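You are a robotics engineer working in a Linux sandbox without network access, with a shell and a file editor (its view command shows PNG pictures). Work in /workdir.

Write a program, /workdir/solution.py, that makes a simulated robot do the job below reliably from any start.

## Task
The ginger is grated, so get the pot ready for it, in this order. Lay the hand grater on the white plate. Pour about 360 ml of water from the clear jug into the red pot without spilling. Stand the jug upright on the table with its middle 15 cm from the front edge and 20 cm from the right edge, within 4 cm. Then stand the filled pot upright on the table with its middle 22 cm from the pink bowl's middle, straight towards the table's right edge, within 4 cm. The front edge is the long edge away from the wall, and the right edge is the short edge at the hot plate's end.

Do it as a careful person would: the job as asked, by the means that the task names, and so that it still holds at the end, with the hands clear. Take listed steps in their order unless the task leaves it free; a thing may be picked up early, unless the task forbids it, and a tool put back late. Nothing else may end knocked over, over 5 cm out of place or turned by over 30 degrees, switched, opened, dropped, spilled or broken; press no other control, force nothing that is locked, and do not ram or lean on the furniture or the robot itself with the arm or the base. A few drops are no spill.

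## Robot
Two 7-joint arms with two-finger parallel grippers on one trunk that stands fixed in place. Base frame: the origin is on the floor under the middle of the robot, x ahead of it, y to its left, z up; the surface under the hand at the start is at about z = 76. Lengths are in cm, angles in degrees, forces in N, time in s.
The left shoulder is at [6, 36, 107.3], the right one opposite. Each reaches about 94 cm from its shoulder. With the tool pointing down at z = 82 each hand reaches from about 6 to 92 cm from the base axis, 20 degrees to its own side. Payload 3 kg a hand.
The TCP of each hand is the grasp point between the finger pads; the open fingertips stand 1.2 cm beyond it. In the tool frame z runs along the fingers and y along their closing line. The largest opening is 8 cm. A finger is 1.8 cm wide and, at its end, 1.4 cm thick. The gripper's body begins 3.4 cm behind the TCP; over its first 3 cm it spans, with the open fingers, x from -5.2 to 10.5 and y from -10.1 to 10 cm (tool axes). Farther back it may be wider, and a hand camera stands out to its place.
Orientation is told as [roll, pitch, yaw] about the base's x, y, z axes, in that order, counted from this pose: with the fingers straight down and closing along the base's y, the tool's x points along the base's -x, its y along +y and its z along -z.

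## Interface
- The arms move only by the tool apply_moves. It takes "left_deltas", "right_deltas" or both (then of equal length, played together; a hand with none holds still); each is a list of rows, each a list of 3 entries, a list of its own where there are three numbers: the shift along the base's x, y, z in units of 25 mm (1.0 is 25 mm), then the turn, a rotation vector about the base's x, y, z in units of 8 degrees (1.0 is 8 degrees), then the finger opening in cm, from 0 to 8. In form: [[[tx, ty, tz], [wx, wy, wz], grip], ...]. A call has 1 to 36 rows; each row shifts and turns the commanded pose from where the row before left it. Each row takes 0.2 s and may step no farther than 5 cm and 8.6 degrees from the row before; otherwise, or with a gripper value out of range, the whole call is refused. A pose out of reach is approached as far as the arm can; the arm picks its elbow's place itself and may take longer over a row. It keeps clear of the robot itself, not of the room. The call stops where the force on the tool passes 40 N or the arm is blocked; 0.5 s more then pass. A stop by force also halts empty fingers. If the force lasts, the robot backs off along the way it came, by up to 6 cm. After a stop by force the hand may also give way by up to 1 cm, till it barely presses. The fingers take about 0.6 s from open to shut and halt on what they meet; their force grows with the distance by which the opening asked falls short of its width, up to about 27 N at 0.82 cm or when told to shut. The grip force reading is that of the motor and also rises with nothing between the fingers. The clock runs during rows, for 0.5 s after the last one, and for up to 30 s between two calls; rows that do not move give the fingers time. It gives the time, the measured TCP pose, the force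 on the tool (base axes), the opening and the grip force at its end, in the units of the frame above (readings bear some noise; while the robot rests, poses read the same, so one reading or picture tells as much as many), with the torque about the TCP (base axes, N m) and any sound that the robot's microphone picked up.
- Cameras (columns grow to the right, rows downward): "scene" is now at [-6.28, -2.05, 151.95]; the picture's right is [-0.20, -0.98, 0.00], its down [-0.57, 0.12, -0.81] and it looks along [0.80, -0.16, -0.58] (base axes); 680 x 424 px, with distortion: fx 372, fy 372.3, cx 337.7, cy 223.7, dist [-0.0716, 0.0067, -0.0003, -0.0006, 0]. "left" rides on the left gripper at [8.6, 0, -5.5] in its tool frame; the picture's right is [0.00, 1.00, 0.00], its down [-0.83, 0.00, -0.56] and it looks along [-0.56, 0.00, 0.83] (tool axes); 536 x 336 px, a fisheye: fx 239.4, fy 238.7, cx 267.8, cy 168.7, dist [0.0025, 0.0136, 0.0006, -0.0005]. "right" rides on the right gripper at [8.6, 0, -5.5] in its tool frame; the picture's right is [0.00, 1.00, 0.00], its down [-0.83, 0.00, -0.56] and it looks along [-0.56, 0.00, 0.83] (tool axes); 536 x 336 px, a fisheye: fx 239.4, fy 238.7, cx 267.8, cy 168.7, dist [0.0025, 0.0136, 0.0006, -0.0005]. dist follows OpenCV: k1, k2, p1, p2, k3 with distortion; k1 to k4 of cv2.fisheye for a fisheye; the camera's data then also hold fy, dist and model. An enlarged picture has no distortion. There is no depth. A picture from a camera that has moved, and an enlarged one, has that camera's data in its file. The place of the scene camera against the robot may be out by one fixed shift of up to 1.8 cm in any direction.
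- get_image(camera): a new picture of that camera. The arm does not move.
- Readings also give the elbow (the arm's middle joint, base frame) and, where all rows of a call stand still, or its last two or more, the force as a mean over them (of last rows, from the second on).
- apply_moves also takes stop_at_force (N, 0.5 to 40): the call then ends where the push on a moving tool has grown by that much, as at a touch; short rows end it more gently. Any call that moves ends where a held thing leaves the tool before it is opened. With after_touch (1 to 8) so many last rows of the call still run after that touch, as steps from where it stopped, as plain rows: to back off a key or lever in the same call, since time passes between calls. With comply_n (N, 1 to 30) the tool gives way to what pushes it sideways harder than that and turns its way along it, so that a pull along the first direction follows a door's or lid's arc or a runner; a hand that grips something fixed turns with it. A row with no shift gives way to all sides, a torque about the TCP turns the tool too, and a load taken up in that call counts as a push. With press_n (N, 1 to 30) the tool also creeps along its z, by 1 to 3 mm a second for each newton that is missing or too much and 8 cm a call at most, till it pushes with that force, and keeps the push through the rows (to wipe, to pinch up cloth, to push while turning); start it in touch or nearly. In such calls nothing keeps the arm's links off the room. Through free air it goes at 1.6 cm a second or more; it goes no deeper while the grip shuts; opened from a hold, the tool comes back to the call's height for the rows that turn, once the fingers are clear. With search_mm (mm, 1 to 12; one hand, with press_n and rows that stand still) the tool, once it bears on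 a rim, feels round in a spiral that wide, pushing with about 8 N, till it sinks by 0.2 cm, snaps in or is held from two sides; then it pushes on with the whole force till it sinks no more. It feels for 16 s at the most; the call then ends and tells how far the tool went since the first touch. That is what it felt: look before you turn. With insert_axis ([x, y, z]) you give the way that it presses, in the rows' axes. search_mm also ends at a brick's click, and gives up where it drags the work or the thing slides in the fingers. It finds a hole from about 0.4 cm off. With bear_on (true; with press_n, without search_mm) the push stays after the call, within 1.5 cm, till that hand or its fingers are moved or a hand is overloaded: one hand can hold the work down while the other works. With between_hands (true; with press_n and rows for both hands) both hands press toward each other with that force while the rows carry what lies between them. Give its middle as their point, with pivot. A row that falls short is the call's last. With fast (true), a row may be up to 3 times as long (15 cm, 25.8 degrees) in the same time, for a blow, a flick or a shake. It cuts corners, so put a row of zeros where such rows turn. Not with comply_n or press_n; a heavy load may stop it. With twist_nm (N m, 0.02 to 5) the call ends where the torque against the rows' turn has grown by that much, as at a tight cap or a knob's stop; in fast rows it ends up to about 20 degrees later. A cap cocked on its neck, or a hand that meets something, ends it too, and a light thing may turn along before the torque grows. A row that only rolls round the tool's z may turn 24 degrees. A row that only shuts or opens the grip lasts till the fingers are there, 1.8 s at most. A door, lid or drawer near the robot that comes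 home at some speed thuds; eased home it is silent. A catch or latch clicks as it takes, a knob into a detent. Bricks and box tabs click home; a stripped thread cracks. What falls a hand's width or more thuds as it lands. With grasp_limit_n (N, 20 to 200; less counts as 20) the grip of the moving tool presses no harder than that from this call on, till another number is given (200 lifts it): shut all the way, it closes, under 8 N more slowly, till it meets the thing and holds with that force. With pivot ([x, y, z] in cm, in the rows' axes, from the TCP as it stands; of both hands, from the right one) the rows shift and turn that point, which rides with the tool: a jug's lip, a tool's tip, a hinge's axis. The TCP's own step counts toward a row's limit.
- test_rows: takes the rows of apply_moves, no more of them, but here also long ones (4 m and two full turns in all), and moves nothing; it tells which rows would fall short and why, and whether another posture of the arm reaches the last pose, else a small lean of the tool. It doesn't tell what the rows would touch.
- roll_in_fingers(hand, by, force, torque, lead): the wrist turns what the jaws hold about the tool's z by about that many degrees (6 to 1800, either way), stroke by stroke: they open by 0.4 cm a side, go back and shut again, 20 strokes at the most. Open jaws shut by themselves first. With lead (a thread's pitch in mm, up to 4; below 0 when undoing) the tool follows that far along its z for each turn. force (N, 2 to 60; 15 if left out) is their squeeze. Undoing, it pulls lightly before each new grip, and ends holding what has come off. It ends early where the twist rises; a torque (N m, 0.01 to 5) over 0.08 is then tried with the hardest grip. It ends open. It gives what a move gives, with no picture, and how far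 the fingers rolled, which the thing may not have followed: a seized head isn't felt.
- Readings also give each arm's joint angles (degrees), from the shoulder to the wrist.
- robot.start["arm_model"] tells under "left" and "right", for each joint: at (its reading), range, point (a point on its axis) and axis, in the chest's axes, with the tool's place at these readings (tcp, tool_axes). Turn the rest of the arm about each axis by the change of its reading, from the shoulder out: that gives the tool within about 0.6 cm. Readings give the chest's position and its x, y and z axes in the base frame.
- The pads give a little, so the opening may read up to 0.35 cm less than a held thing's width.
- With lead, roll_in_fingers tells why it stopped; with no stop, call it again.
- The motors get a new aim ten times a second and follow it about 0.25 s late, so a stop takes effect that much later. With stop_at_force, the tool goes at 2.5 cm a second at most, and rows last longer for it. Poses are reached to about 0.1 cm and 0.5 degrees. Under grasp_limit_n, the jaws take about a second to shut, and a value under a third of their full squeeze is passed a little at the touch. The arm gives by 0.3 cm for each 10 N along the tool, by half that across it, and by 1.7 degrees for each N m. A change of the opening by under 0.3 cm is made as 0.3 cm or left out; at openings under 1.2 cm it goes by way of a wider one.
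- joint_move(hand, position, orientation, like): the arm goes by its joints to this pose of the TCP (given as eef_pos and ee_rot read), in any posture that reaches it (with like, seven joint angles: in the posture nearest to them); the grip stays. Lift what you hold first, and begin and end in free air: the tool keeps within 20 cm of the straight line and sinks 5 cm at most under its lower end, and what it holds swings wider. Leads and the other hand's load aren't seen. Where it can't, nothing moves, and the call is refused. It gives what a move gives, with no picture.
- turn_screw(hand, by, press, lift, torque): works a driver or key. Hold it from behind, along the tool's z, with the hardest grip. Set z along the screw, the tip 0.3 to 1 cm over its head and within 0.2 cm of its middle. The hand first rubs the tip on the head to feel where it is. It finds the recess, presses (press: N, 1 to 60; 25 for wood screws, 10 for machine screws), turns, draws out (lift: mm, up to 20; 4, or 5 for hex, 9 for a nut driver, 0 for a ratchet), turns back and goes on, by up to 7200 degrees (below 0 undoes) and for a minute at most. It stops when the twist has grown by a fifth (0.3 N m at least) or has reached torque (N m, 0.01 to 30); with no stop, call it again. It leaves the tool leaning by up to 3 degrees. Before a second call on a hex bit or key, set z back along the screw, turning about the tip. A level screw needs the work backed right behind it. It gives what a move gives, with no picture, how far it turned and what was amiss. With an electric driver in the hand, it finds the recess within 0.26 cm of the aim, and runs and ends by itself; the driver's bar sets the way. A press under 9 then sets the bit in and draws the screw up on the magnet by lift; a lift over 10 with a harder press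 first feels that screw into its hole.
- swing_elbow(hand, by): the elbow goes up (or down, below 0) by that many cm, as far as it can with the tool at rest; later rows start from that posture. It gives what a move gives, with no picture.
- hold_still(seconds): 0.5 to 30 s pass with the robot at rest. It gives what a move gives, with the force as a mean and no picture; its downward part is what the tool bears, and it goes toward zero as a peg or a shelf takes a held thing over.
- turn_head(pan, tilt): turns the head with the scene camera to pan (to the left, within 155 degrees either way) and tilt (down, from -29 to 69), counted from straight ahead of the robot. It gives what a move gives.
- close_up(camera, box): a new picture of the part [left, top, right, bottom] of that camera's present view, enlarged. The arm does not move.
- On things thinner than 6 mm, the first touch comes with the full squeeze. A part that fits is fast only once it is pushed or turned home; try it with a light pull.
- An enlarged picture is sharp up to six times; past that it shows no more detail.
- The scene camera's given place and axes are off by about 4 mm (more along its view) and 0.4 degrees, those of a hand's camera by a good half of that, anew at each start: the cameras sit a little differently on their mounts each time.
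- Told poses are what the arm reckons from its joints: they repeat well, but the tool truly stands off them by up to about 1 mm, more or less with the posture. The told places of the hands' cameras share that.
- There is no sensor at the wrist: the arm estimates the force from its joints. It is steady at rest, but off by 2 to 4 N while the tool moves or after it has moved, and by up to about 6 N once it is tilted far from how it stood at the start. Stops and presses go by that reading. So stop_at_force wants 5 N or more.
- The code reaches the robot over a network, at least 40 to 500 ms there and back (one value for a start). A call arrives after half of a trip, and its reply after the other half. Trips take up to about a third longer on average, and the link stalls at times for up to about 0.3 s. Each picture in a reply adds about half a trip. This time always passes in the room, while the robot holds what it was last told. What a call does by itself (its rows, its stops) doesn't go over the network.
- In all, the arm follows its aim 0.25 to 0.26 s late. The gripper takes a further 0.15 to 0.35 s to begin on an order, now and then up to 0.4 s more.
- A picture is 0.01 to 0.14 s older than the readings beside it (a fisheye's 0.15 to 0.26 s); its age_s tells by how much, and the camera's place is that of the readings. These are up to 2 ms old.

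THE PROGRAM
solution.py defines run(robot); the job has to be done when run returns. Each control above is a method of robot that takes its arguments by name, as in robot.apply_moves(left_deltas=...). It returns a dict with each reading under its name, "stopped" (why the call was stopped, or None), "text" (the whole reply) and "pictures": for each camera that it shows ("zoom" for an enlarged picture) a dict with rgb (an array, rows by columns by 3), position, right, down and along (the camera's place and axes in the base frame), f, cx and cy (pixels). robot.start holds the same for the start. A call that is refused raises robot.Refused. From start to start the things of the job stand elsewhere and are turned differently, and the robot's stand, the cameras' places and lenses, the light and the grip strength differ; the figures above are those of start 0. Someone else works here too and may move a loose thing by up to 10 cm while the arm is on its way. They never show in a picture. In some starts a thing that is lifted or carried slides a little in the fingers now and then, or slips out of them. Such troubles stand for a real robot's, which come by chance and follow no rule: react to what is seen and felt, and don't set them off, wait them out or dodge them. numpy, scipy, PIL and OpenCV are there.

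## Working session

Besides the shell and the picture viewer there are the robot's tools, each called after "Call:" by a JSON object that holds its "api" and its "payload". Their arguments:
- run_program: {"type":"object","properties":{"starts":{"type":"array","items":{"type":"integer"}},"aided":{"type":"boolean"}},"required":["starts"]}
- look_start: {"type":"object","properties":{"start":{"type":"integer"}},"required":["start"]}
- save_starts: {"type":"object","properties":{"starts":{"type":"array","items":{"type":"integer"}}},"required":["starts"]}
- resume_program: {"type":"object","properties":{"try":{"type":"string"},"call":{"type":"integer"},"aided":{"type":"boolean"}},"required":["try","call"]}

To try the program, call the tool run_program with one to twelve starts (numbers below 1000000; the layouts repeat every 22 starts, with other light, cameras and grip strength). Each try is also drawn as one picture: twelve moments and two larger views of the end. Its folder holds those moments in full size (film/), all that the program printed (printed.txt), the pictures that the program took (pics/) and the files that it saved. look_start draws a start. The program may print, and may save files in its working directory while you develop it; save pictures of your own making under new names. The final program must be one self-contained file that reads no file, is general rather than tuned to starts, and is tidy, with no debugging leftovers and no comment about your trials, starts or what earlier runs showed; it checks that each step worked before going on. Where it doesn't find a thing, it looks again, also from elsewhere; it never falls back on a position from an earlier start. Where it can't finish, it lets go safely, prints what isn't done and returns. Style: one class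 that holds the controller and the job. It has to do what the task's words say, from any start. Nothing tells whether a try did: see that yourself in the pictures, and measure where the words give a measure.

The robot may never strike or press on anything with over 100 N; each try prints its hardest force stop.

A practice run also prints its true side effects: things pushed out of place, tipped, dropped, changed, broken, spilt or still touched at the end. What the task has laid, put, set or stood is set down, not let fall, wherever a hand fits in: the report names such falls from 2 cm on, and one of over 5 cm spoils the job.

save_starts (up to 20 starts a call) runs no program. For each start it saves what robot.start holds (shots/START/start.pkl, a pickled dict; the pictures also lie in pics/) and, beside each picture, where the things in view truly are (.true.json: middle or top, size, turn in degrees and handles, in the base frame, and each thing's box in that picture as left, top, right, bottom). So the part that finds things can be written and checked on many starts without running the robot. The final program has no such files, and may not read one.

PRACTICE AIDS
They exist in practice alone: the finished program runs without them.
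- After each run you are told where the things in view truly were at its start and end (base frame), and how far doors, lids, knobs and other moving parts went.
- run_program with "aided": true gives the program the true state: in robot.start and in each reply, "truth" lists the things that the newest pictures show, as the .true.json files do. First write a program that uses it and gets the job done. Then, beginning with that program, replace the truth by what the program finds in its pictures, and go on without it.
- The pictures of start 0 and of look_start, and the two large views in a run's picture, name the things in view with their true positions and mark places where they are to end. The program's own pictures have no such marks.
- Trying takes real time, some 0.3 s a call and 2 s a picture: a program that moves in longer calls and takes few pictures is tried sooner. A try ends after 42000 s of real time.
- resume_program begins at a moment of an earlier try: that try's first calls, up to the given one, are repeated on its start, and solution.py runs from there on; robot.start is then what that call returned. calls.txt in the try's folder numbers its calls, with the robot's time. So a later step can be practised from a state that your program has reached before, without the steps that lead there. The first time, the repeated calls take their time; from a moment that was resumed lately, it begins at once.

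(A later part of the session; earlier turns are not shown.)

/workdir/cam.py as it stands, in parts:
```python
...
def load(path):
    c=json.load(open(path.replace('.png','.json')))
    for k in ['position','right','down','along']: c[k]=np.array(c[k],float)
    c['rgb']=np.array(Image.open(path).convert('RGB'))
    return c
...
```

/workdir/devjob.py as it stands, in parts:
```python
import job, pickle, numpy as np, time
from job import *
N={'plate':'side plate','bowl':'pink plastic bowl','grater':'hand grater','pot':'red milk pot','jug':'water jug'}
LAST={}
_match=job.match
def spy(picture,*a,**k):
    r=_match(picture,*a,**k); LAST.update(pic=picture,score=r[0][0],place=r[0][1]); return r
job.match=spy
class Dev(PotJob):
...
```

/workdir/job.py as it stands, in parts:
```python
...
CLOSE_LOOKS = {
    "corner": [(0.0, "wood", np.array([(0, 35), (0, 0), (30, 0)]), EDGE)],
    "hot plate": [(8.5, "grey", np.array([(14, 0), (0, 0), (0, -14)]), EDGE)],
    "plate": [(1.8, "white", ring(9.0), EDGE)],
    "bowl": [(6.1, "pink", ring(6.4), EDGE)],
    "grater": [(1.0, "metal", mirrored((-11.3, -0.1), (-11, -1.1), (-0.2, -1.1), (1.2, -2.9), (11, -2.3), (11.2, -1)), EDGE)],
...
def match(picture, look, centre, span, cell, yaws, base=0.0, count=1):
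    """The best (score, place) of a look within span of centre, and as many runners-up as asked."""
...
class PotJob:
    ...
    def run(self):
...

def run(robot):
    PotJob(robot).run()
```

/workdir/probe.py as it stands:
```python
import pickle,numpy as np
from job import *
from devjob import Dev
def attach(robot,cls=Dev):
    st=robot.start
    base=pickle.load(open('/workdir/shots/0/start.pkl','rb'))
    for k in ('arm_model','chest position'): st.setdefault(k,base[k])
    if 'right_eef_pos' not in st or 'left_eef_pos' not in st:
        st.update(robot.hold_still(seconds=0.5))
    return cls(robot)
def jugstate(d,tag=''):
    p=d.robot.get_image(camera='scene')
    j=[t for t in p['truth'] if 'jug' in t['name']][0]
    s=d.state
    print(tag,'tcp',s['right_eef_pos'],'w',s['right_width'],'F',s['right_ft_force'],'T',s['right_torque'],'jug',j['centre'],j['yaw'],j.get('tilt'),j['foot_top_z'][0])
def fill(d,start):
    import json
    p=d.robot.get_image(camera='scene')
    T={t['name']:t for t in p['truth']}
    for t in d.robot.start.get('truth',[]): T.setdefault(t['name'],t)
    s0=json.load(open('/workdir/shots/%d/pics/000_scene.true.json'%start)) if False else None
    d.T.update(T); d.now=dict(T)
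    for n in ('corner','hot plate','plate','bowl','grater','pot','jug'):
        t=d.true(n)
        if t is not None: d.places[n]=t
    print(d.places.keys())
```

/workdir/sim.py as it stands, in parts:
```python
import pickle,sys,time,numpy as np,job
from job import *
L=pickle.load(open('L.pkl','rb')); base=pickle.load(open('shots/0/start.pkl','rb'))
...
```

```bash
cd /workdir && cat > mkdev.py <<'EOF'
src=open('job.py').read(); src=src[:src.index('def run(robot):\n    PotJob')]
dev=open('devjob.py').read()
dev=dev.replace('import job, pickle, numpy as np, time\nfrom job import *\n','import pickle\n').replace('_match=job.match','_match=match').replace('job.match=spy','match=spy')
open('solution.py','w').write(src+dev)
EOF
python mkdev.py && python -c "import solution" && tail -5 solution.py; cp job.py job_028.py
```

```text
        print('\n'.join(l[:150] for l in bad[:4])) if bad else None
def run(robot):
    d=Dev(robot)
    try: d.run()
    finally: d.finish()
```

Call:
{"api": "run_program", "payload": {"starts": [111,112,115,119,122,125,127]}}

```text
start 111: the program ran to its end; ended at 347 s after 166 calls; force stops 0; side effects: none; picture: runs/028_start111/film.png
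truly, at the start (base frame, cm): hand grater middle [74.6, 20.9, 76.9], turned 88.0 degrees; side plate middle [55.9, 33.5, 76.9], turned -164.0 degrees; water jug middle [56.8, 13.3, 86.5], turned 171.0 degrees; red milk pot middle [76.3, -12.3, 81.3], turned -69.0 degrees; dark wooden table top [80.5, 20.0, 76.0], turned -90.0 degrees; ginger piece middle [50.3, 50.1, 77.0], turned -90.0 degrees
truly, at the end (base frame, cm): hand grater middle [56.0, 33.6, 78.4], turned 121.0 degrees; side plate middle [55.8, 33.6, 76.9], turned -164.0 degrees; water jug middle [51.5, -35.5, 86.5], turned -163.0 degrees; red milk pot middle [84.2, 3.2, 81.3], turned -178.0 degrees; dark wooden table top [80.5, 20.0, 76.0], turned -90.0 degrees; ginger piece middle [50.3, 50.1, 77.0], turned -90.0 degrees
truly, parts that move: left hot plate heat dial turns from 210 (shut) to 0 (open) degrees: 210 at the start, 210 to 210 on the way, 210 at the end; kitchen scale tare button slides from 0 (shut) to 2 (open) mm: -0 at the start, -0 to -0 on the way, -0 at the end; right hot plate heat dial turns from 210 (shut) to 0 (open) degrees: 210 at the start, 210 to 210 on the way, 210 at the end; dial turns from 0 (shut) to 355 (open) degrees: 0 at the start, 0 to 0 on the way, 0 at the end
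Done: about 358 ml poured.
   38   see jug 0.21 [ 94.8  65.3 101. ] err None left LOW

start 112: the program ran to its end; ended at 396 s after 187 calls; force stops 0; side effects: none; picture: runs/028_start112/film.png
truly, at the start (base frame, cm): hand grater middle [75.2, 13.8, 76.9], turned -38.0 degrees; side plate middle [30.1, 23.2, 76.9], turned 89.0 degrees; water jug middle [39.4, -6.4, 86.5], turned 98.0 degrees; red milk pot middle [56.6, -11.1, 81.3], turned -98.0 degrees; dark wooden table top [65.5, 25.0, 76.0], turned -90.0 degrees; left hot plate heat dial middle [72.8, -14.0, 80.3], turned to 210.0 degrees (shut 210.0, open 0.0); right hot plate heat dial middle [72.8, -37.0, 80.3], turned to 210.0 degrees (shut 210.0, open 0.0); sponge middle [57.5, -41.0, 77.6]; pink plastic bowl middle [67.3, 43.9, 79.0], turned -90.0 degrees
truly, at the end (base frame, cm): hand grater middle [29.7, 23.5, 78.4], turned -176.0 degrees; side plate middle [30.1, 23.2, 76.9], turned 89.0 degrees; water jug middle [36.3, -30.1, 86.5], turned -164.0 degrees; red milk pot middle [64.4, 22.6, 81.3], turned -180.0 degrees; dark wooden table top [65.5, 25.0, 76.0], turned -90.0 degrees; ginger piece middle [35.3, 55.1, 77.0], turned -90.0 degrees; ginger root middle [45.1, 65.1, 77.1], turned -90.0 degrees
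truly, parts that move: left hot plate heat dial turns from 210 (shut) to 0 (open) degrees: 210 at the start, 210 to 210 on the way, 210 at the end; right hot plate heat dial turns from 210 (shut) to 0 (open) degrees: 210 at the start, 210 to 210 on the way, 210 at the end; dial turns from 0 (shut) to 355 (open) degrees: 0 at the start, 0 to 0 on the way, 0 at the end
Done: about 370 ml poured.
   65   !! STOPPED apply_moves stopped in row 5 (left hand): the held thing left the tool; the commanded pose is now the measured one
   65   !! move short left [-0.  -0.1 -1.3] [29.3, 45.6, -10.9, 99.7, 52.3, 18.8, -64.5]

start 115: the program ran to its end; ended at 345 s after 196 calls; force stops 0; side effects: none; picture: runs/028_start115/film.png
truly, at the start (base frame, cm): hand grater middle [67.6, 21.6, 76.9], turned 98.0 degrees; side plate middle [46.5, 22.1, 76.9], turned 131.0 degrees; water jug middle [42.6, -3.8, 86.5], turned -177.0 degrees; red milk pot middle [65.8, -4.9, 81.3], turned 177.0 degrees; dark wooden table top [75.5, 25.0, 76.0], turned -90.0 degrees; sponge middle [67.5, -41.0, 77.6]; pink plastic bowl middle [84.5, 27.8, 79.0], turned -90.0 degrees; left hot plate heat dial middle [82.8, -14.0, 80.3], turned to 210.0 degrees (shut 210.0, open 0.0); right hot plate heat dial middle [82.8, -37.0, 80.3], turned to 210.0 degrees (shut 210.0, open 0.0)
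truly, at the end (base frame, cm): hand grater middle [46.3, 22.1, 78.4], turned 99.0 degrees; side plate middle [46.5, 22.1, 76.9], turned 131.0 degrees; water jug middle [46.2, -30.7, 86.5], turned -164.0 degrees; red milk pot middle [81.3, 6.8, 81.3], turned -179.0 degrees; dark wooden table top [75.5, 25.0, 76.0], turned -90.0 degrees; ginger piece middle [45.3, 55.1, 77.0], turned -90.0 degrees
truly, parts that move: left hot plate heat dial turns from 210 (shut) to 0 (open) degrees: 210 at the start, 210 to 210 on the way, 210 at the end; right hot plate heat dial turns from 210 (shut) to 0 (open) degrees: 210 at the start, 210 to 210 on the way, 210 at the end; dial turns from 0 (shut) to 355 (open) degrees: 0 at the start, 0 to 0 on the way, 0 at the end
Done: about 367 ml poured.

start 119: the program ran to its end; ended at 172 s after 99 calls; force stops 0; side effects: none; picture: runs/028_start119/film.png
truly, at the start (base frame, cm): hand grater middle [83.5, 5.0, 76.9], turned 61.0 degrees; side plate middle [58.3, 9.9, 76.9], turned 158.0 degrees; water jug middle [54.2, -16.0, 86.5], turned -81.0 degrees; red milk pot middle [76.6, -21.3, 81.3], turned -98.0 degrees; dark wooden table top [85.5, 25.0, 76.0], turned -90.0 degrees; sponge middle [77.5, -41.0, 77.6]
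truly, at the end (base frame, cm): hand grater middle [83.5, 5.0, 76.9], turned 61.0 degrees; side plate middle [58.3, 9.9, 76.9], turned 158.0 degrees; water jug middle [54.2, -16.0, 86.5], turned -81.0 degrees; red milk pot middle [76.6, -21.3, 81.3], turned -98.0 degrees; dark wooden table top [85.5, 25.0, 76.0], turned -90.0 degrees; ginger piece middle [55.3, 55.1, 77.0], turned -90.0 degrees
truly, parts that move: left hot plate heat dial turns from 210 (shut) to 0 (open) degrees: 210 at the start, 210 to 210 on the way, 210 at the end; right hot plate heat dial turns from 210 (shut) to 0 (open) degrees: 210 at the start, 210 to 210 on the way, 210 at the end; dial turns from 0 (shut) to 355 (open) degrees: 0 at the start, 0 to 0 on the way, 0 at the end
Not done: laying the grater on the plate, pouring the water, standing the jug, standing the pot (the grater does not come to lie on the plate).

start 122: the program ran to its end; ended at 64 s after 34 calls; force stops 0; side effects: none; picture: runs/028_start122/film.png
truly, at the start (base frame, cm): hand grater middle [91.0, 24.7, 76.9], turned 154.0 degrees; side plate middle [59.9, 18.3, 76.9], turned -72.0 degrees; water jug middle [58.6, -22.1, 86.5], turned -85.0 degrees; red milk pot middle [75.0, -4.5, 81.3], turned -2.0 degrees; dark wooden table top [90.5, 20.0, 76.0], turned -90.0 degrees
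truly, at the end (base frame, cm): hand grater middle [91.0, 24.9, 76.9], turned 142.0 degrees; side plate middle [59.9, 18.3, 76.9], turned -72.0 degrees; water jug middle [58.6, -22.1, 86.5], turned -85.0 degrees; red milk pot middle [75.0, -4.5, 81.3], turned -2.0 degrees; dark wooden table top [90.5, 20.0, 76.0], turned -90.0 degrees
truly, parts that move: left hot plate heat dial turns from 210 (shut) to 0 (open) degrees: 210 at the start, 210 to 210 on the way, 210 at the end
Not done: laying the grater on the plate, pouring the water, standing the jug, standing the pot (no arm can take the grater where it has to go).

start 125: the program ran to its end; ended at 124 s after 60 calls; force stops 0; side effects: none; picture: runs/028_start125/film.png
truly, at the start (base frame, cm): hand grater middle [92.3, 10.9, 76.9], turned 132.0 degrees; side plate middle [57.6, 16.2, 76.9], turned 140.0 degrees; water jug middle [53.0, -20.8, 86.5], turned -176.0 degrees; red milk pot middle [80.3, -19.6, 81.3], turned -64.0 degrees; dark wooden table top [85.5, 20.0, 76.0], turned -90.0 degrees; sponge middle [77.5, -46.0, 77.6]
truly, at the end (base frame, cm): hand grater middle [98.0, 3.9, 76.9], turned 171.0 degrees; side plate middle [57.6, 16.2, 76.9], turned 140.0 degrees; water jug middle [53.0, -20.8, 86.5], turned -176.0 degrees; red milk pot middle [80.3, -19.6, 81.3], turned -64.0 degrees; dark wooden table top [85.5, 20.0, 76.0], turned -90.0 degrees; ginger piece middle [55.3, 50.1, 77.0], turned -90.0 degrees
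truly, parts that move: left hot plate heat dial turns from 210 (shut) to 0 (open) degrees: 210 at the start, 210 to 210 on the way, 210 at the end; right hot plate heat dial turns from 210 (shut) to 0 (open) degrees: 210 at the start, 210 to 210 on the way, 210 at the end; dial turns from 0 (shut) to 355 (open) degrees: 0 at the start, 0 to 0 on the way, 0 at the end
Not done: laying the grater on the plate, pouring the water, standing the jug, standing the pot (no arm can take the grater where it has to go).

start 127: the program ran to its end; ended at 323 s after 170 calls; force stops 0; side effects: none; picture: runs/028_start127/film.png
truly, at the start (base frame, cm): hand grater middle [71.4, 7.5, 76.9], turned -146.0 degrees; side plate middle [39.1, 34.1, 76.9], turned 152.0 degrees; water jug middle [30.8, -28.5, 86.5], turned -62.0 degrees; red milk pot middle [57.7, -20.7, 81.3], turned -98.0 degrees; dark wooden table top [60.5, 20.0, 76.0], turned -90.0 degrees; right hot plate heat dial middle [67.8, -42.0, 80.3], turned to 210.0 degrees (shut 210.0, open 0.0); pink plastic bowl middle [61.4, 29.4, 79.0], turned -90.0 degrees; left hot plate heat dial middle [67.8, -19.0, 80.3], turned to 210.0 degrees (shut 210.0, open 0.0); sponge middle [52.5, -46.0, 77.6]
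truly, at the end (base frame, cm): hand grater middle [38.8, 33.8, 78.4], turned -145.0 degrees; side plate middle [39.1, 34.1, 76.9], turned 152.0 degrees; water jug middle [30.9, -35.3, 86.5], turned -162.0 degrees; red milk pot middle [58.7, 8.4, 81.3], turned -180.0 degrees; dark wooden table top [60.5, 20.0, 76.0], turned -90.0 degrees; ginger piece middle [30.3, 50.1, 77.0], turned -90.0 degrees; ginger root middle [40.1, 60.1, 77.1], turned -90.0 degrees; sponge middle [52.5, -46.0, 77.6]
truly, parts that move: right hot plate heat dial turns from 210 (shut) to 0 (open) degrees: 210 at the start, 210 to 210 on the way, 210 at the end; left hot plate heat dial turns from 210 (shut) to 0 (open) degrees: 210 at the start, 210 to 210 on the way, 210 at the end; dial turns from 0 (shut) to 355 (open) degrees: 0 at the start, 0 to 0 on the way, 0 at the end; kitchen scale tare button slides from 0 (shut) to 2 (open) mm: -0 at the start, -0 to -0 on the way, -0 at the end
Done: about 372 ml poured.
  113   !! move short left [ 0.2 -0.4  1.2] [49.0, 41.1, 22.7, 77.0, -16.6, 64.5, -71.7]
  117   !! move short left [-0.3  0.5 -1.3] [48.7, 37.6, 23.8, 74.1, -15.4, 71.1, -72.4]
```

```bash
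cd /workdir; for s in 119 122 125; do echo == $s; cat runs/028_start$s/log.txt | cut -c1-170; done; echo == 112; sed -n 7,22p runs/028_start112/log.txt | cut -c1-170;  echo == 127; sed -n 7,26p runs/028_start127/log.txt | cut -c1-170
```

```text
== 119
    9   see corner 0.70 [ 42.9 -49.6   0.5] err None right  
   12   see pot 0.52 [ 77.  -15.1  73. ] err None right  
   21   see hot plate 0.76 [94.3 -2.2  0. ] err None left  
   23   see bowl 0.90 [87.5 30.   0. ] err None left  
   26   see plate 0.97 [58.3 10.1  0. ] err None left  
   30   see grater 0.79 [83.6  5.3 61. ] err None left  
   32   see jug 0.38 [ 53.8 -13.4 279. ] err None left  
   32 carry grater left grip [9.  0.  2.3] [ 0.34 -0.26 -0.9 ] to [58.3 10.1] 61 lift 3.5
   40   unmoved grater True [0.71, 0.71] true shift None 
   45   fingers left 8.0 cmd 0.0 -> 0.0 F [-2.1, -1.0, -0.5]
   46   fingers left 0.0 cmd 8.0 -> 7.98 F [-2.1, -1.0, -0.4]
   53   see plate 0.97 [58.3 10.1  0. ] err None left  
   56   see grater 0.72 [83.6  5.3 62. ] err None left  
   56 carry grater left grip [9.  0.  2.3] [ 0.34 -0.26 -0.9 ] to [58.3 10.1] 62 lift 3.5
   62   unmoved grater True [0.74, 0.74] true shift None 
   67   fingers left 7.98 cmd 0.0 -> 0.0 F [-0.9, -0.4, -0.3]
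   69   fingers left 0.0 cmd 8.0 -> 8.0 F [-0.9, -0.5, -0.1]
   75   see plate 0.97 [58.3 10.1  0. ] err None left  
   78   see grater 0.81 [83.5  5.2 62. ] err None left  
   78 carry grater left grip [9.  0.  2.3] [ 0.34 -0.26 -0.9 ] to [58.3 10.1] 62 lift 3.5
   84   unmoved grater True [0.75, 0.75] true shift None 
   89   fingers left 8.0 cmd 0.0 -> 0.0 F [-0.9, -0.4, -1.1]
   90   fingers left 0.0 cmd 8.0 -> 8.0 F [-0.8, -0.7, -0.8]
   97   see plate 0.97 [58.3 10.1  0. ] err None left  
  100   see grater 0.80 [83.5  5.3 62. ] err None left  
  100 carry grater left grip [9.  0.  2.3] [ 0.34 -0.26 -0.9 ] to [58.3 10.1] 62 lift 3.5
  107   unmoved grater True [0.74, 0.74] true shift None 
  111   fingers left 8.0 cmd 0.0 -> 0.0 F [-1.9, -1.3, -0.5]
  113   fingers left 0.0 cmd 8.0 -> 8.0 F [-1.8, -1.3, -0.5]
  119   see plate 0.97 [58.3 10.2  0. ] err None left  
  123   see grater 0.75 [83.5  5.3 62. ] err None left  
  123 carry grater left grip [9.  0.  2.3] [ 0.34 -0.26 -0.9 ] to [58.3 10.2] 62 lift 3.5
  129   unmoved grater True [0.74, 0.74] true shift None 
  134   fingers left 8.0 cmd 0.0 -> 0.0 F [-1.9, -1.1, -0.5]
  136   fingers left 0.0 cmd 8.0 -> 7.94 F [-1.7, -0.7, -0.4]
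  142   see plate 0.97 [58.3 10.1  0. ] err None left  
  145   see grater 0.79 [83.5  5.3 62. ] err None left  
  145 carry grater left grip [9.  0.  2.3] [ 0.34 -0.26 -0.9 ] to [58.3 10.1] 62 lift 3.5
  152   unmoved grater True [0.74, 0.74] true shift None 
  156   fingers left 7.94 cmd 0.0 -> 0.0 F [-2.8, -1.1, -0.5]
  158   fingers left 0.0 cmd 8.0 -> 8.0 F [-2.5, -1.3, -0.2]
  164   see plate 0.97 [58.3 10.1  0. ] err None left  
  167   see grater 0.80 [83.6  5.3 62. ] err None left  
== 122
    9   see corner 0.71 [ 48.2 -54.5   0.5] err None right  
   13   see pot 0.60 [ 68.5  -4.  358. ] err None right  
   22   see hot plate 0.79 [99.4 -7.6  0. ] err None left  
   23   see bowl 0.87 [89.9 40.6  0. ] err None left  
   27   see plate 0.97 [60.  18.3  0. ] err None left  
   31   see grater 0.75 [ 91.2  24.8 152.5] err None left  
   34   see jug 0.43 [ 58.5 -20.  274. ] err None left  
   34 carry grater left grip [9.  0.  2.3] [-0.52 -0.3  -0.8 ] to [60.  18.3] 172 lift 3.5
   42   unmoved grater True [0.8, 0.8] true shift None 
   47   fingers left 8.0 cmd 0.0 -> 0.0 F [-0.4, -0.9, 1.0]
   49   fingers left 0.0 cmd 8.0 -> 8.0 F [-0.3, -0.9, 1.0]
   56   see plate 0.96 [60.  18.2  0. ] err None left  
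   59   see grater 0.72 [ 91.3  25.1 141. ] err None left  
== 125
   11   see corner 0.74 [ 43.4 -54.7   0. ] err None right  
   15   see pot 0.63 [ 77.6 -13.8 294.5] err None right  
   25   see hot plate 0.77 [94.6 -7.4  0. ] err None left  
   28   see bowl 0.94 [82.2 35.   0. ] err None left  
   33   see plate 0.96 [57.8 16.3  0. ] err None left  
   36   see grater 0.79 [ 92.6  11.2 131. ] err None left  
   40   see jug 0.41 [ 55.5 -20.6 184. ] err None left  
   40 carry grater left grip [6.  0.  1.6] [-0.41  0.   -0.91] to [57.8 16.3] 131 lift 3.5
   50   unmoved grater True [0.76, 0.77] true shift None 
   56   fingers left 8.0 cmd 0.0 -> 0.0 F [0.0, -2.4, 4.6]
   58   fingers left 0.0 cmd 8.0 -> 8.0 F [-0.3, -1.7, -1.1]
   65   see plate 0.96 [57.8 16.3  0. ] err None left  
   69   see grater 0.78 [ 92.1  10.3 136.5] err None left  
   69 carry grater left grip [9.  0.  1.6] [-0.21  0.   -0.98] to [57.8 16.3] 136 lift 3.5
   78   unmoved grater True [0.77, 0.79] true shift None 
   83   fingers left 8.0 cmd 0.0 -> 0.0 F [-0.6, -3.4, 1.0]
   85   fingers left 0.0 cmd 8.0 -> 7.96 F [-0.6, -3.4, 1.0]
   92   see plate 0.97 [57.8 16.3  0. ] err None left  
   96   see grater 0.74 [ 97.3   3.9 152. ] err None left  
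   96 carry grater left grip [9.  0.  1.6] [-0.56 -0.18 -0.81] to [57.8 16.3] 172 lift 3.5
  102   unmoved grater True [0.77, 0.77] true shift None 
  107   fingers left 7.96 cmd 0.0 -> 0.0 F [-1.6, -0.8, 3.2]
  109   fingers left 0.0 cmd 8.0 -> 8.0 F [-2.4, 0.5, 4.8]
  116   see plate 0.96 [57.9 16.4  0. ] err None left  
  119   see grater 0.74 [ 98.3   3.9 172. ] err None left  
== 112
   47   see jug 0.39 [39.5 -8.6 97.5] err None left  
   47 carry grater left grip [-1.8  0.   1.6] [ 0.41  0.   -0.91] to [30.  23.4] -174 lift 3.5
   58   unmoved grater True [0.49, 0.5] true shift None 
   63   fingers left 4.39 cmd 0.0 -> 2.51 F [-0.3, -0.8, 0.3]
   65   !! STOPPED apply_moves stopped in row 5 (left hand): the held thing left the tool; the commanded pose is now the measured one
   65   !! move short left [-0.  -0.1 -1.3] [29.3, 45.6, -10.9, 99.7, 52.3, 18.8, -64.5]
   67   fingers left 0.0 cmd 4.4 -> 4.39 F [1.0, -2.0, -2.3]
   73   see plate 0.97 [30.  23.5  0. ] err None left  
   79   see grater 0.65 [ 74.9  13.4 319.5] err None left  
   79 carry grater left grip [-1.8  0.   1.6] [ 0.41  0.   -0.91] to [30.  23.5] -176 lift 3.5
   89   unmoved grater True [0.5, 0.5] true shift None 
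   94   fingers left 4.39 cmd 0.0 -> 2.51 F [0.3, -2.4, -0.9]
  107   fingers left 2.48 cmd 4.4 -> 4.36 F [-0.6, 0.7, 0.3]
  116   see plate 0.80 [30.  23.4  0. ] err None left  
  117   see grater 0.66 [ 29.5  23.7 184. ] err None left  
  126   see pot 0.57 [ 57.6  -4.6 264. ] err None right  
== 127
   38   see jug 0.32 [ 29.7 -26.4 297. ] err None left  
   38 carry grater left grip [-1.8  0.   1.6] [ 0.21  0.   -0.98] to [39.  33.9] -144 lift 3.5
   47   unmoved grater True [0.77, 0.77] true shift None 
   52   fingers left 4.41 cmd 0.0 -> 2.52 F [-0.4, 1.6, 0.0]
   67   fingers left 2.52 cmd 4.4 -> 4.41 F [-0.6, 0.8, 0.6]
   74   see plate 0.79 [39.  33.9  0. ] err None left  
   75   see grater 0.68 [ 38.6  33.6 215. ] err None left  
   82   see pot 0.64 [ 58.5 -14.3 261.5] err None right  
   91   see jug 0.33 [ 29.7 -26.4 297. ] err None left  
   91 carry jug left grip [ 0.   4.7 19.3] [-0. -0. -1.] to [ 33.7 -26.4] -145 lift 1.7
  100   unmoved jug True [0.27, 0.3] true shift None 
  105   fingers left 4.0 cmd 0.0 -> 0.52 F [-2.0, 1.5, 0.9]
  113   !! move short left [ 0.2 -0.4  1.2] [49.0, 41.1, 22.7, 77.0, -16.6, 64.5, -71.7]
  115   fingers left 0.61 cmd 4.0 -> 4.06 F [0.6, -1.5, 0.9]
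  117   !! move short left [-0.3  0.5 -1.3] [48.7, 37.6, 23.8, 74.1, -15.4, 71.1, -72.4]
  125   see pot 0.63 [ 58.5 -14.3 261.5] err None right  
  134   see jug 0.43 [ 36.  -28.9 216. ] err None left  
  140   see jug 0.42 [ 36.  -28.8 216. ] err None left  
  144   see jug 0.40 [ 35.9 -28.8 214.5] err None left  
  148   fingers right 3.57 cmd 6.0 -> 5.92 F [4.7, 2.6, -0.7]
```

View /workdir/runs/028_start125/film.png

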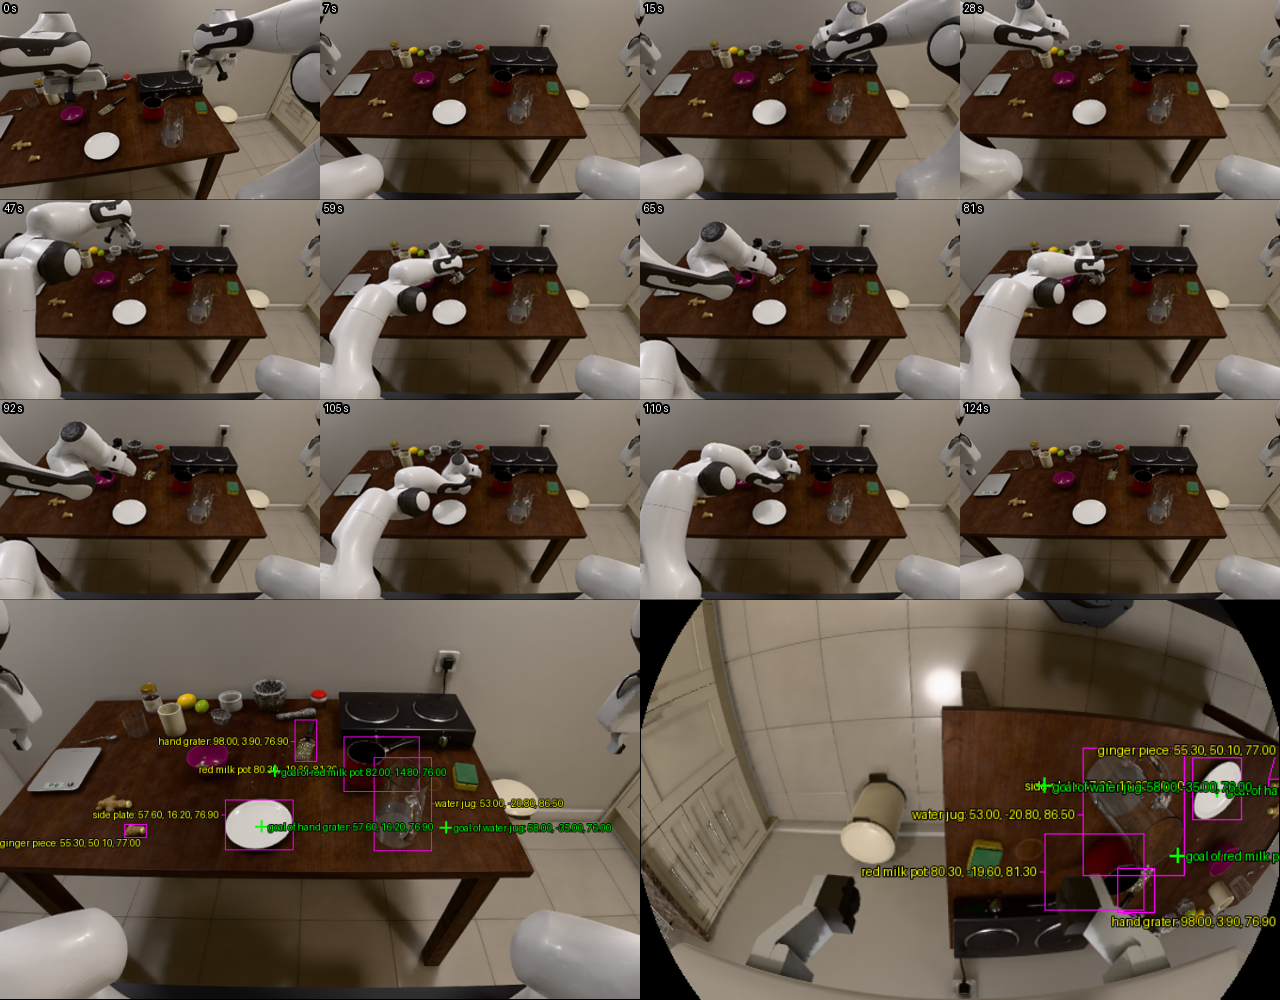

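```bash
cd /workdir && cat ds.py | head -30; ls runs/028_start119/pics | head -30 | tr '\n' ' '; echo; ls runs/028_start125/pics | tr '\n' ' '; echo; sed -n 8,16p runs/028_start111/log.txt | cut -c1-150; grep -n "" runs/028_start127/calls.txt | sed -n 50,66p | cut -c1-220; python - <<'EOF'
import pickle,cv2,numpy as np
from job import *
r=pickle.load(open('runs/028_start119/rec.pkl','rb'))
p=[x for x in r if x['name']=='pot'][0]; pic=p['pic']
for yaw in (73,262):
    print(yaw,[round(match(pic,[l],p['place'],0.6,0.06,yaw+np.arange(-6,7.,2))[0][0],2) for l in CLOSE_LOOKS['pot']])
a=cv2.resize(pic['rgb'][60:280,120:420],None,fx=2,fy=2,interpolation=cv2.INTER_CUBIC)
import glob
fs=sorted(glob.glob('runs/028_start125/pics/*left.png'))
print(fs)
b=cv2.imread(fs[6])[...,::-1]; b=cv2.resize(b[60:280,120:420],None,fx=2,fy=2,interpolation=cv2.INTER_CUBIC)
cv2.imwrite('v.png',np.hstack([a,b])[...,::-1])
EOF
```

```text
import pickle,glob,numpy as np,cv2
from PIL import Image
from cam import *
def data(pat='runs/013_start*'):
    fs=sorted(glob.glob(pat+'/data.pkl'),key=lambda f:int(f.split('start')[1].split('/')[0]))
    return {int(f.split('start')[1].split('/')[0]):pickle.load(open(f,'rb')) for f in fs}
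def mont(ims,cols,out='m0.png',size=None):
    if size: ims=[cv2.resize(i,size,interpolation=cv2.INTER_AREA) for i in ims]
    ims=[np.dstack([i]*3) if i.ndim==2 else i for i in ims]
    H=max(i.shape[0] for i in ims); W=max(i.shape[1] for i in ims)
    M=np.zeros((H*((len(ims)+cols-1)//cols),W*cols,3),np.uint8)
    for k,i in enumerate(ims): M[k//cols*H:k//cols*H+i.shape[0],k%cols*W:k%cols*W+i.shape[1]]=i
    Image.fromarray(M).save(out)
000_left.json 000_left.png 000_right.json 000_right.png 000_scene.json 000_scene.png 005_scene.json 005_scene.png 007_right.json 007_right.png 010_right.json 010_right.png 014_left.json 014_left.png 016_left.json 016_left.png 019_left.json 019_left.png 021_left.json 021_left.png 024_left.json 024_left.png 025_zoom.json 025_zoom.png 030_left.json 030_left.png 039_left.json 039_left.png 041_left.json 041_left.png 
000_left.json 000_left.png 000_right.json 000_right.png 000_scene.json 000_scene.png 005_scene.json 005_scene.png 007_right.json 007_right.png 010_right.json 010_right.png 014_left.json 014_left.png 017_left.json 017_left.png 019_left.json 019_left.png 022_left.json 022_left.png 024_left.json 024_left.png 025_zoom.json 025_zoom.png 030_left.json 030_left.png 040_left.json 040_left.png 042_left.json 042_left.png 047_left.json 047_left.png 057_left.json 057_left.png 059_left.json 059_left.png 064_left.json 064_left.png 073_left.json 073_left.png 076_left.json 076_left.png 
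   43   see jug 0.45 [ 59.2  13.  171. ] err None left  
   43 carry grater left grip [9.  0.  1.6] [-0.2  -0.06 -0.98] to [56.  33.8] 133 lift 3.5
   53   unmoved grater True [0.7, 0.7] true shift None 
   59   fingers left 8.01 cmd 0.0 -> 0.0 F [-1.3, -0.5, 4.6]
   61   fingers left 0.0 cmd 8.0 -> 7.94 F [-0.3, -0.5, 0.3]
   68   see plate 0.96 [55.9 33.7  0. ] err None left  
   71   see grater 0.67 [ 77.2  21.1 100.5] err None left  
   71 carry grater left grip [9.  0.  1.6] [-0.41  0.   -0.91] to [55.9 33.7] 121 lift 3.5
   84   unmoved grater True [0.65, 0.66] true shift None 
50:50 105.3 s apply_moves
51:51 106.7 s apply_moves
52:52 110.9 s apply_moves
53:53 112.7 s apply_moves
54:54 115.4 s apply_moves
55:55 116.8 s apply_moves
56:56 117.6 s apply_moves
57:57 120.7 s joint_move
58:58 124.6 s joint_move
59:59 124.7 s get_image
60:60 129.5 s joint_move
61:61 133.9 s joint_move
62:62 134.0 s get_image
63:63 135.1 s close_up
64:64 137.9 s joint_move
65:65 140.3 s apply_moves
66:66 140.5 s get_image
73 [0.57, 0.65, 0.41]
262 [0.6, 0.66, 0.37]
['runs/028_start125/pics/000_left.png', 'runs/028_start125/pics/014_left.png', 'runs/028_start125/pics/017_left.png', 'runs/028_start125/pics/019_left.png', 'runs/028_start125/pics/022_left.png', 'runs/028_start125/pics/024_left.png', 'runs/028_start125/pics/030_left.png', 'runs/028_start125/pics/040_left.png', 'runs/028_start125/pics/042_left.png', 'runs/028_start125/pics/047_left.png', 'runs/028_start125/pics/057_left.png', 'runs/028_start125/pics/059_left.png', 'runs/028_start125/pics/064_left.png', 'runs/028_start125/pics/073_left.png', 'runs/028_start125/pics/076_left.png']
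```

View /workdir/v.png

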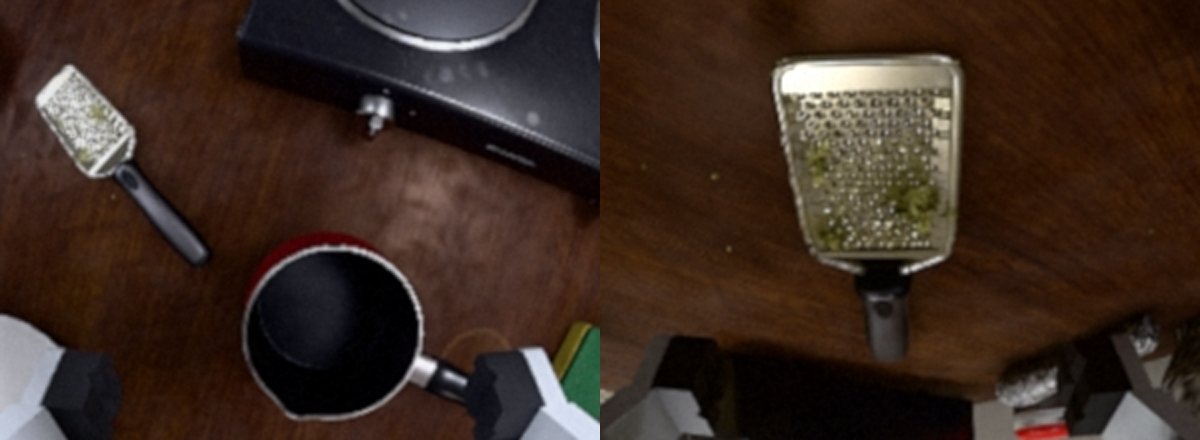

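```bash
cd /workdir && grep -rh -i -m3 "row.*short\|would\|reach" runs/00*/printed.txt | cut -c1-300 | sort | uniq -c | sort -rn | head -8; grep -l test_rows runs/*/solution.py | head; ls runs/028_start127/film; cat probe.py; cat ev5.py | head -40
```

```text
      1 {'stopped': None, 'text': 'left hand would fall short: row 1 (row 1: the arm is stretched; short by 62.9 cm and 0.0 degrees; no clear posture reaches the last pose from here)', 'left hand would fall short': 'row 1 (row 1: the arm is stretched; short by 62.9 cm and 0.0 degrees; no clear posture reach
      1 {'stopped': None, 'text': 'every row is in reach', 'every row is in reach': '', 'truth': [{'name': 'hand grater', 'centre': [67.7, 1.7, 76.9], 'size': [22.6, 5.9, 1.9], 'yaw': 5.0, 'tilt': 3, 'foot_top_z': [75.5, 78.3]}, {'name': 'side plate', 'centre': [66.0, 22.9, 76.9], 'size': [18.0, 17.7, 1.8],
runs/003_start0/solution.py
00_0s.png
01_12s.png
02_34s.png
03_61s.png
04_82s.png
05_105s.png
06_125s.png
07_152s.png
08_184s.png
09_235s.png
10_279s.png
11_323s.png
import pickle,numpy as np
from job import *
from devjob import Dev
def attach(robot,cls=Dev):
    st=robot.start
    base=pickle.load(open('/workdir/shots/0/start.pkl','rb'))
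    for k in ('arm_model','chest position'): st.setdefault(k,base[k])
    if 'right_eef_pos' not in st or 'left_eef_pos' not in st:
        st.update(robot.hold_still(seconds=0.5))
    return cls(robot)
def jugstate(d,tag=''):
    p=d.robot.get_image(camera='scene')
    j=[t for t in p['truth'] if 'jug' in t['name']][0]
    s=d.state
    print(tag,'tcp',s['right_eef_pos'],'w',s['right_width'],'F',s['right_ft_force'],'T',s['right_torque'],'jug',j['centre'],j['yaw'],j.get('tilt'),j['foot_top_z'][0])
def fill(d,start):
    import json
    p=d.robot.get_image(camera='scene')
    T={t['name']:t for t in p['truth']}
    for t in d.robot.start.get('truth',[]): T.setdefault(t['name'],t)
    s0=json.load(open('/workdir/shots/%d/pics/000_scene.true.json'%start)) if False else None
    d.T.update(T); d.now=dict(T)
    for n in ('corner','hot plate','plate','bowl','grater','pot','jug'):
        t=d.true(n)
        if t is not None: d.places[n]=t
    print(d.places.keys())
import pickle,glob,json,numpy as np,job
from job import *
from sim import *
from PIL import Image
bad=0
for n,pic in pickle.load(open('over.pkl','rb')):
    W=world(n); s=Sim({}); out=[]
    for name in ("corner", "pot", "hot plate", "bowl", "plate", "grater", "jug"):
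        g=s.survey(name,pic); d=[apart(x,W[name]) for x in g]; k=[i for i,x in enumerate(d) if x<9]
        if not k or k[0]: out.append((name,k[:1],np.round(d).tolist()))
        s.places[name]=W[name]
    if out: print(n,out)
# near checks on raw pictures
for d in sorted(glob.glob('runs/026*')):
    r=pickle.load(open(d+'/rec.pkl','rb')); n=int(d.split('start')[1]); seen=set()
    raws=[(json.load(open(f)),f) for f in glob.glob(d+'/pics/*t.json') if 'true' not in f]
    for x in r:
        lim={'jug':112,'pot':104,'grater':97}.get(x['name'])
        if lim and x['pic']['position'][2]<lim and x['true'] is not None:
            key=tuple(np.round(np.array(x['pic']['position'])/2))
            if key in seen: continue
            seen.add(key)
            j,f=min(raws,key=lambda q:np.linalg.norm(np.array(q[0]['position'])-x['pic']['position'])); pic=dict(j,rgb=np.array(Image.open(f[:-5]+'.png').convert('RGB')))
            s=Sim(world(n)); t=x['true']; nm=x['name']; best=s.fit(pic,nm,t,11)[0]
            print(n,nm,'%.2f'%best,'true %.2f'%(s.fit(pic,nm,t,0)[0]/best),'moved3 %.2f'%(max(s.fit(pic,nm,t+3*heading(a),0)[0] for a in range(0,360,60))/best),end=' | ')
```

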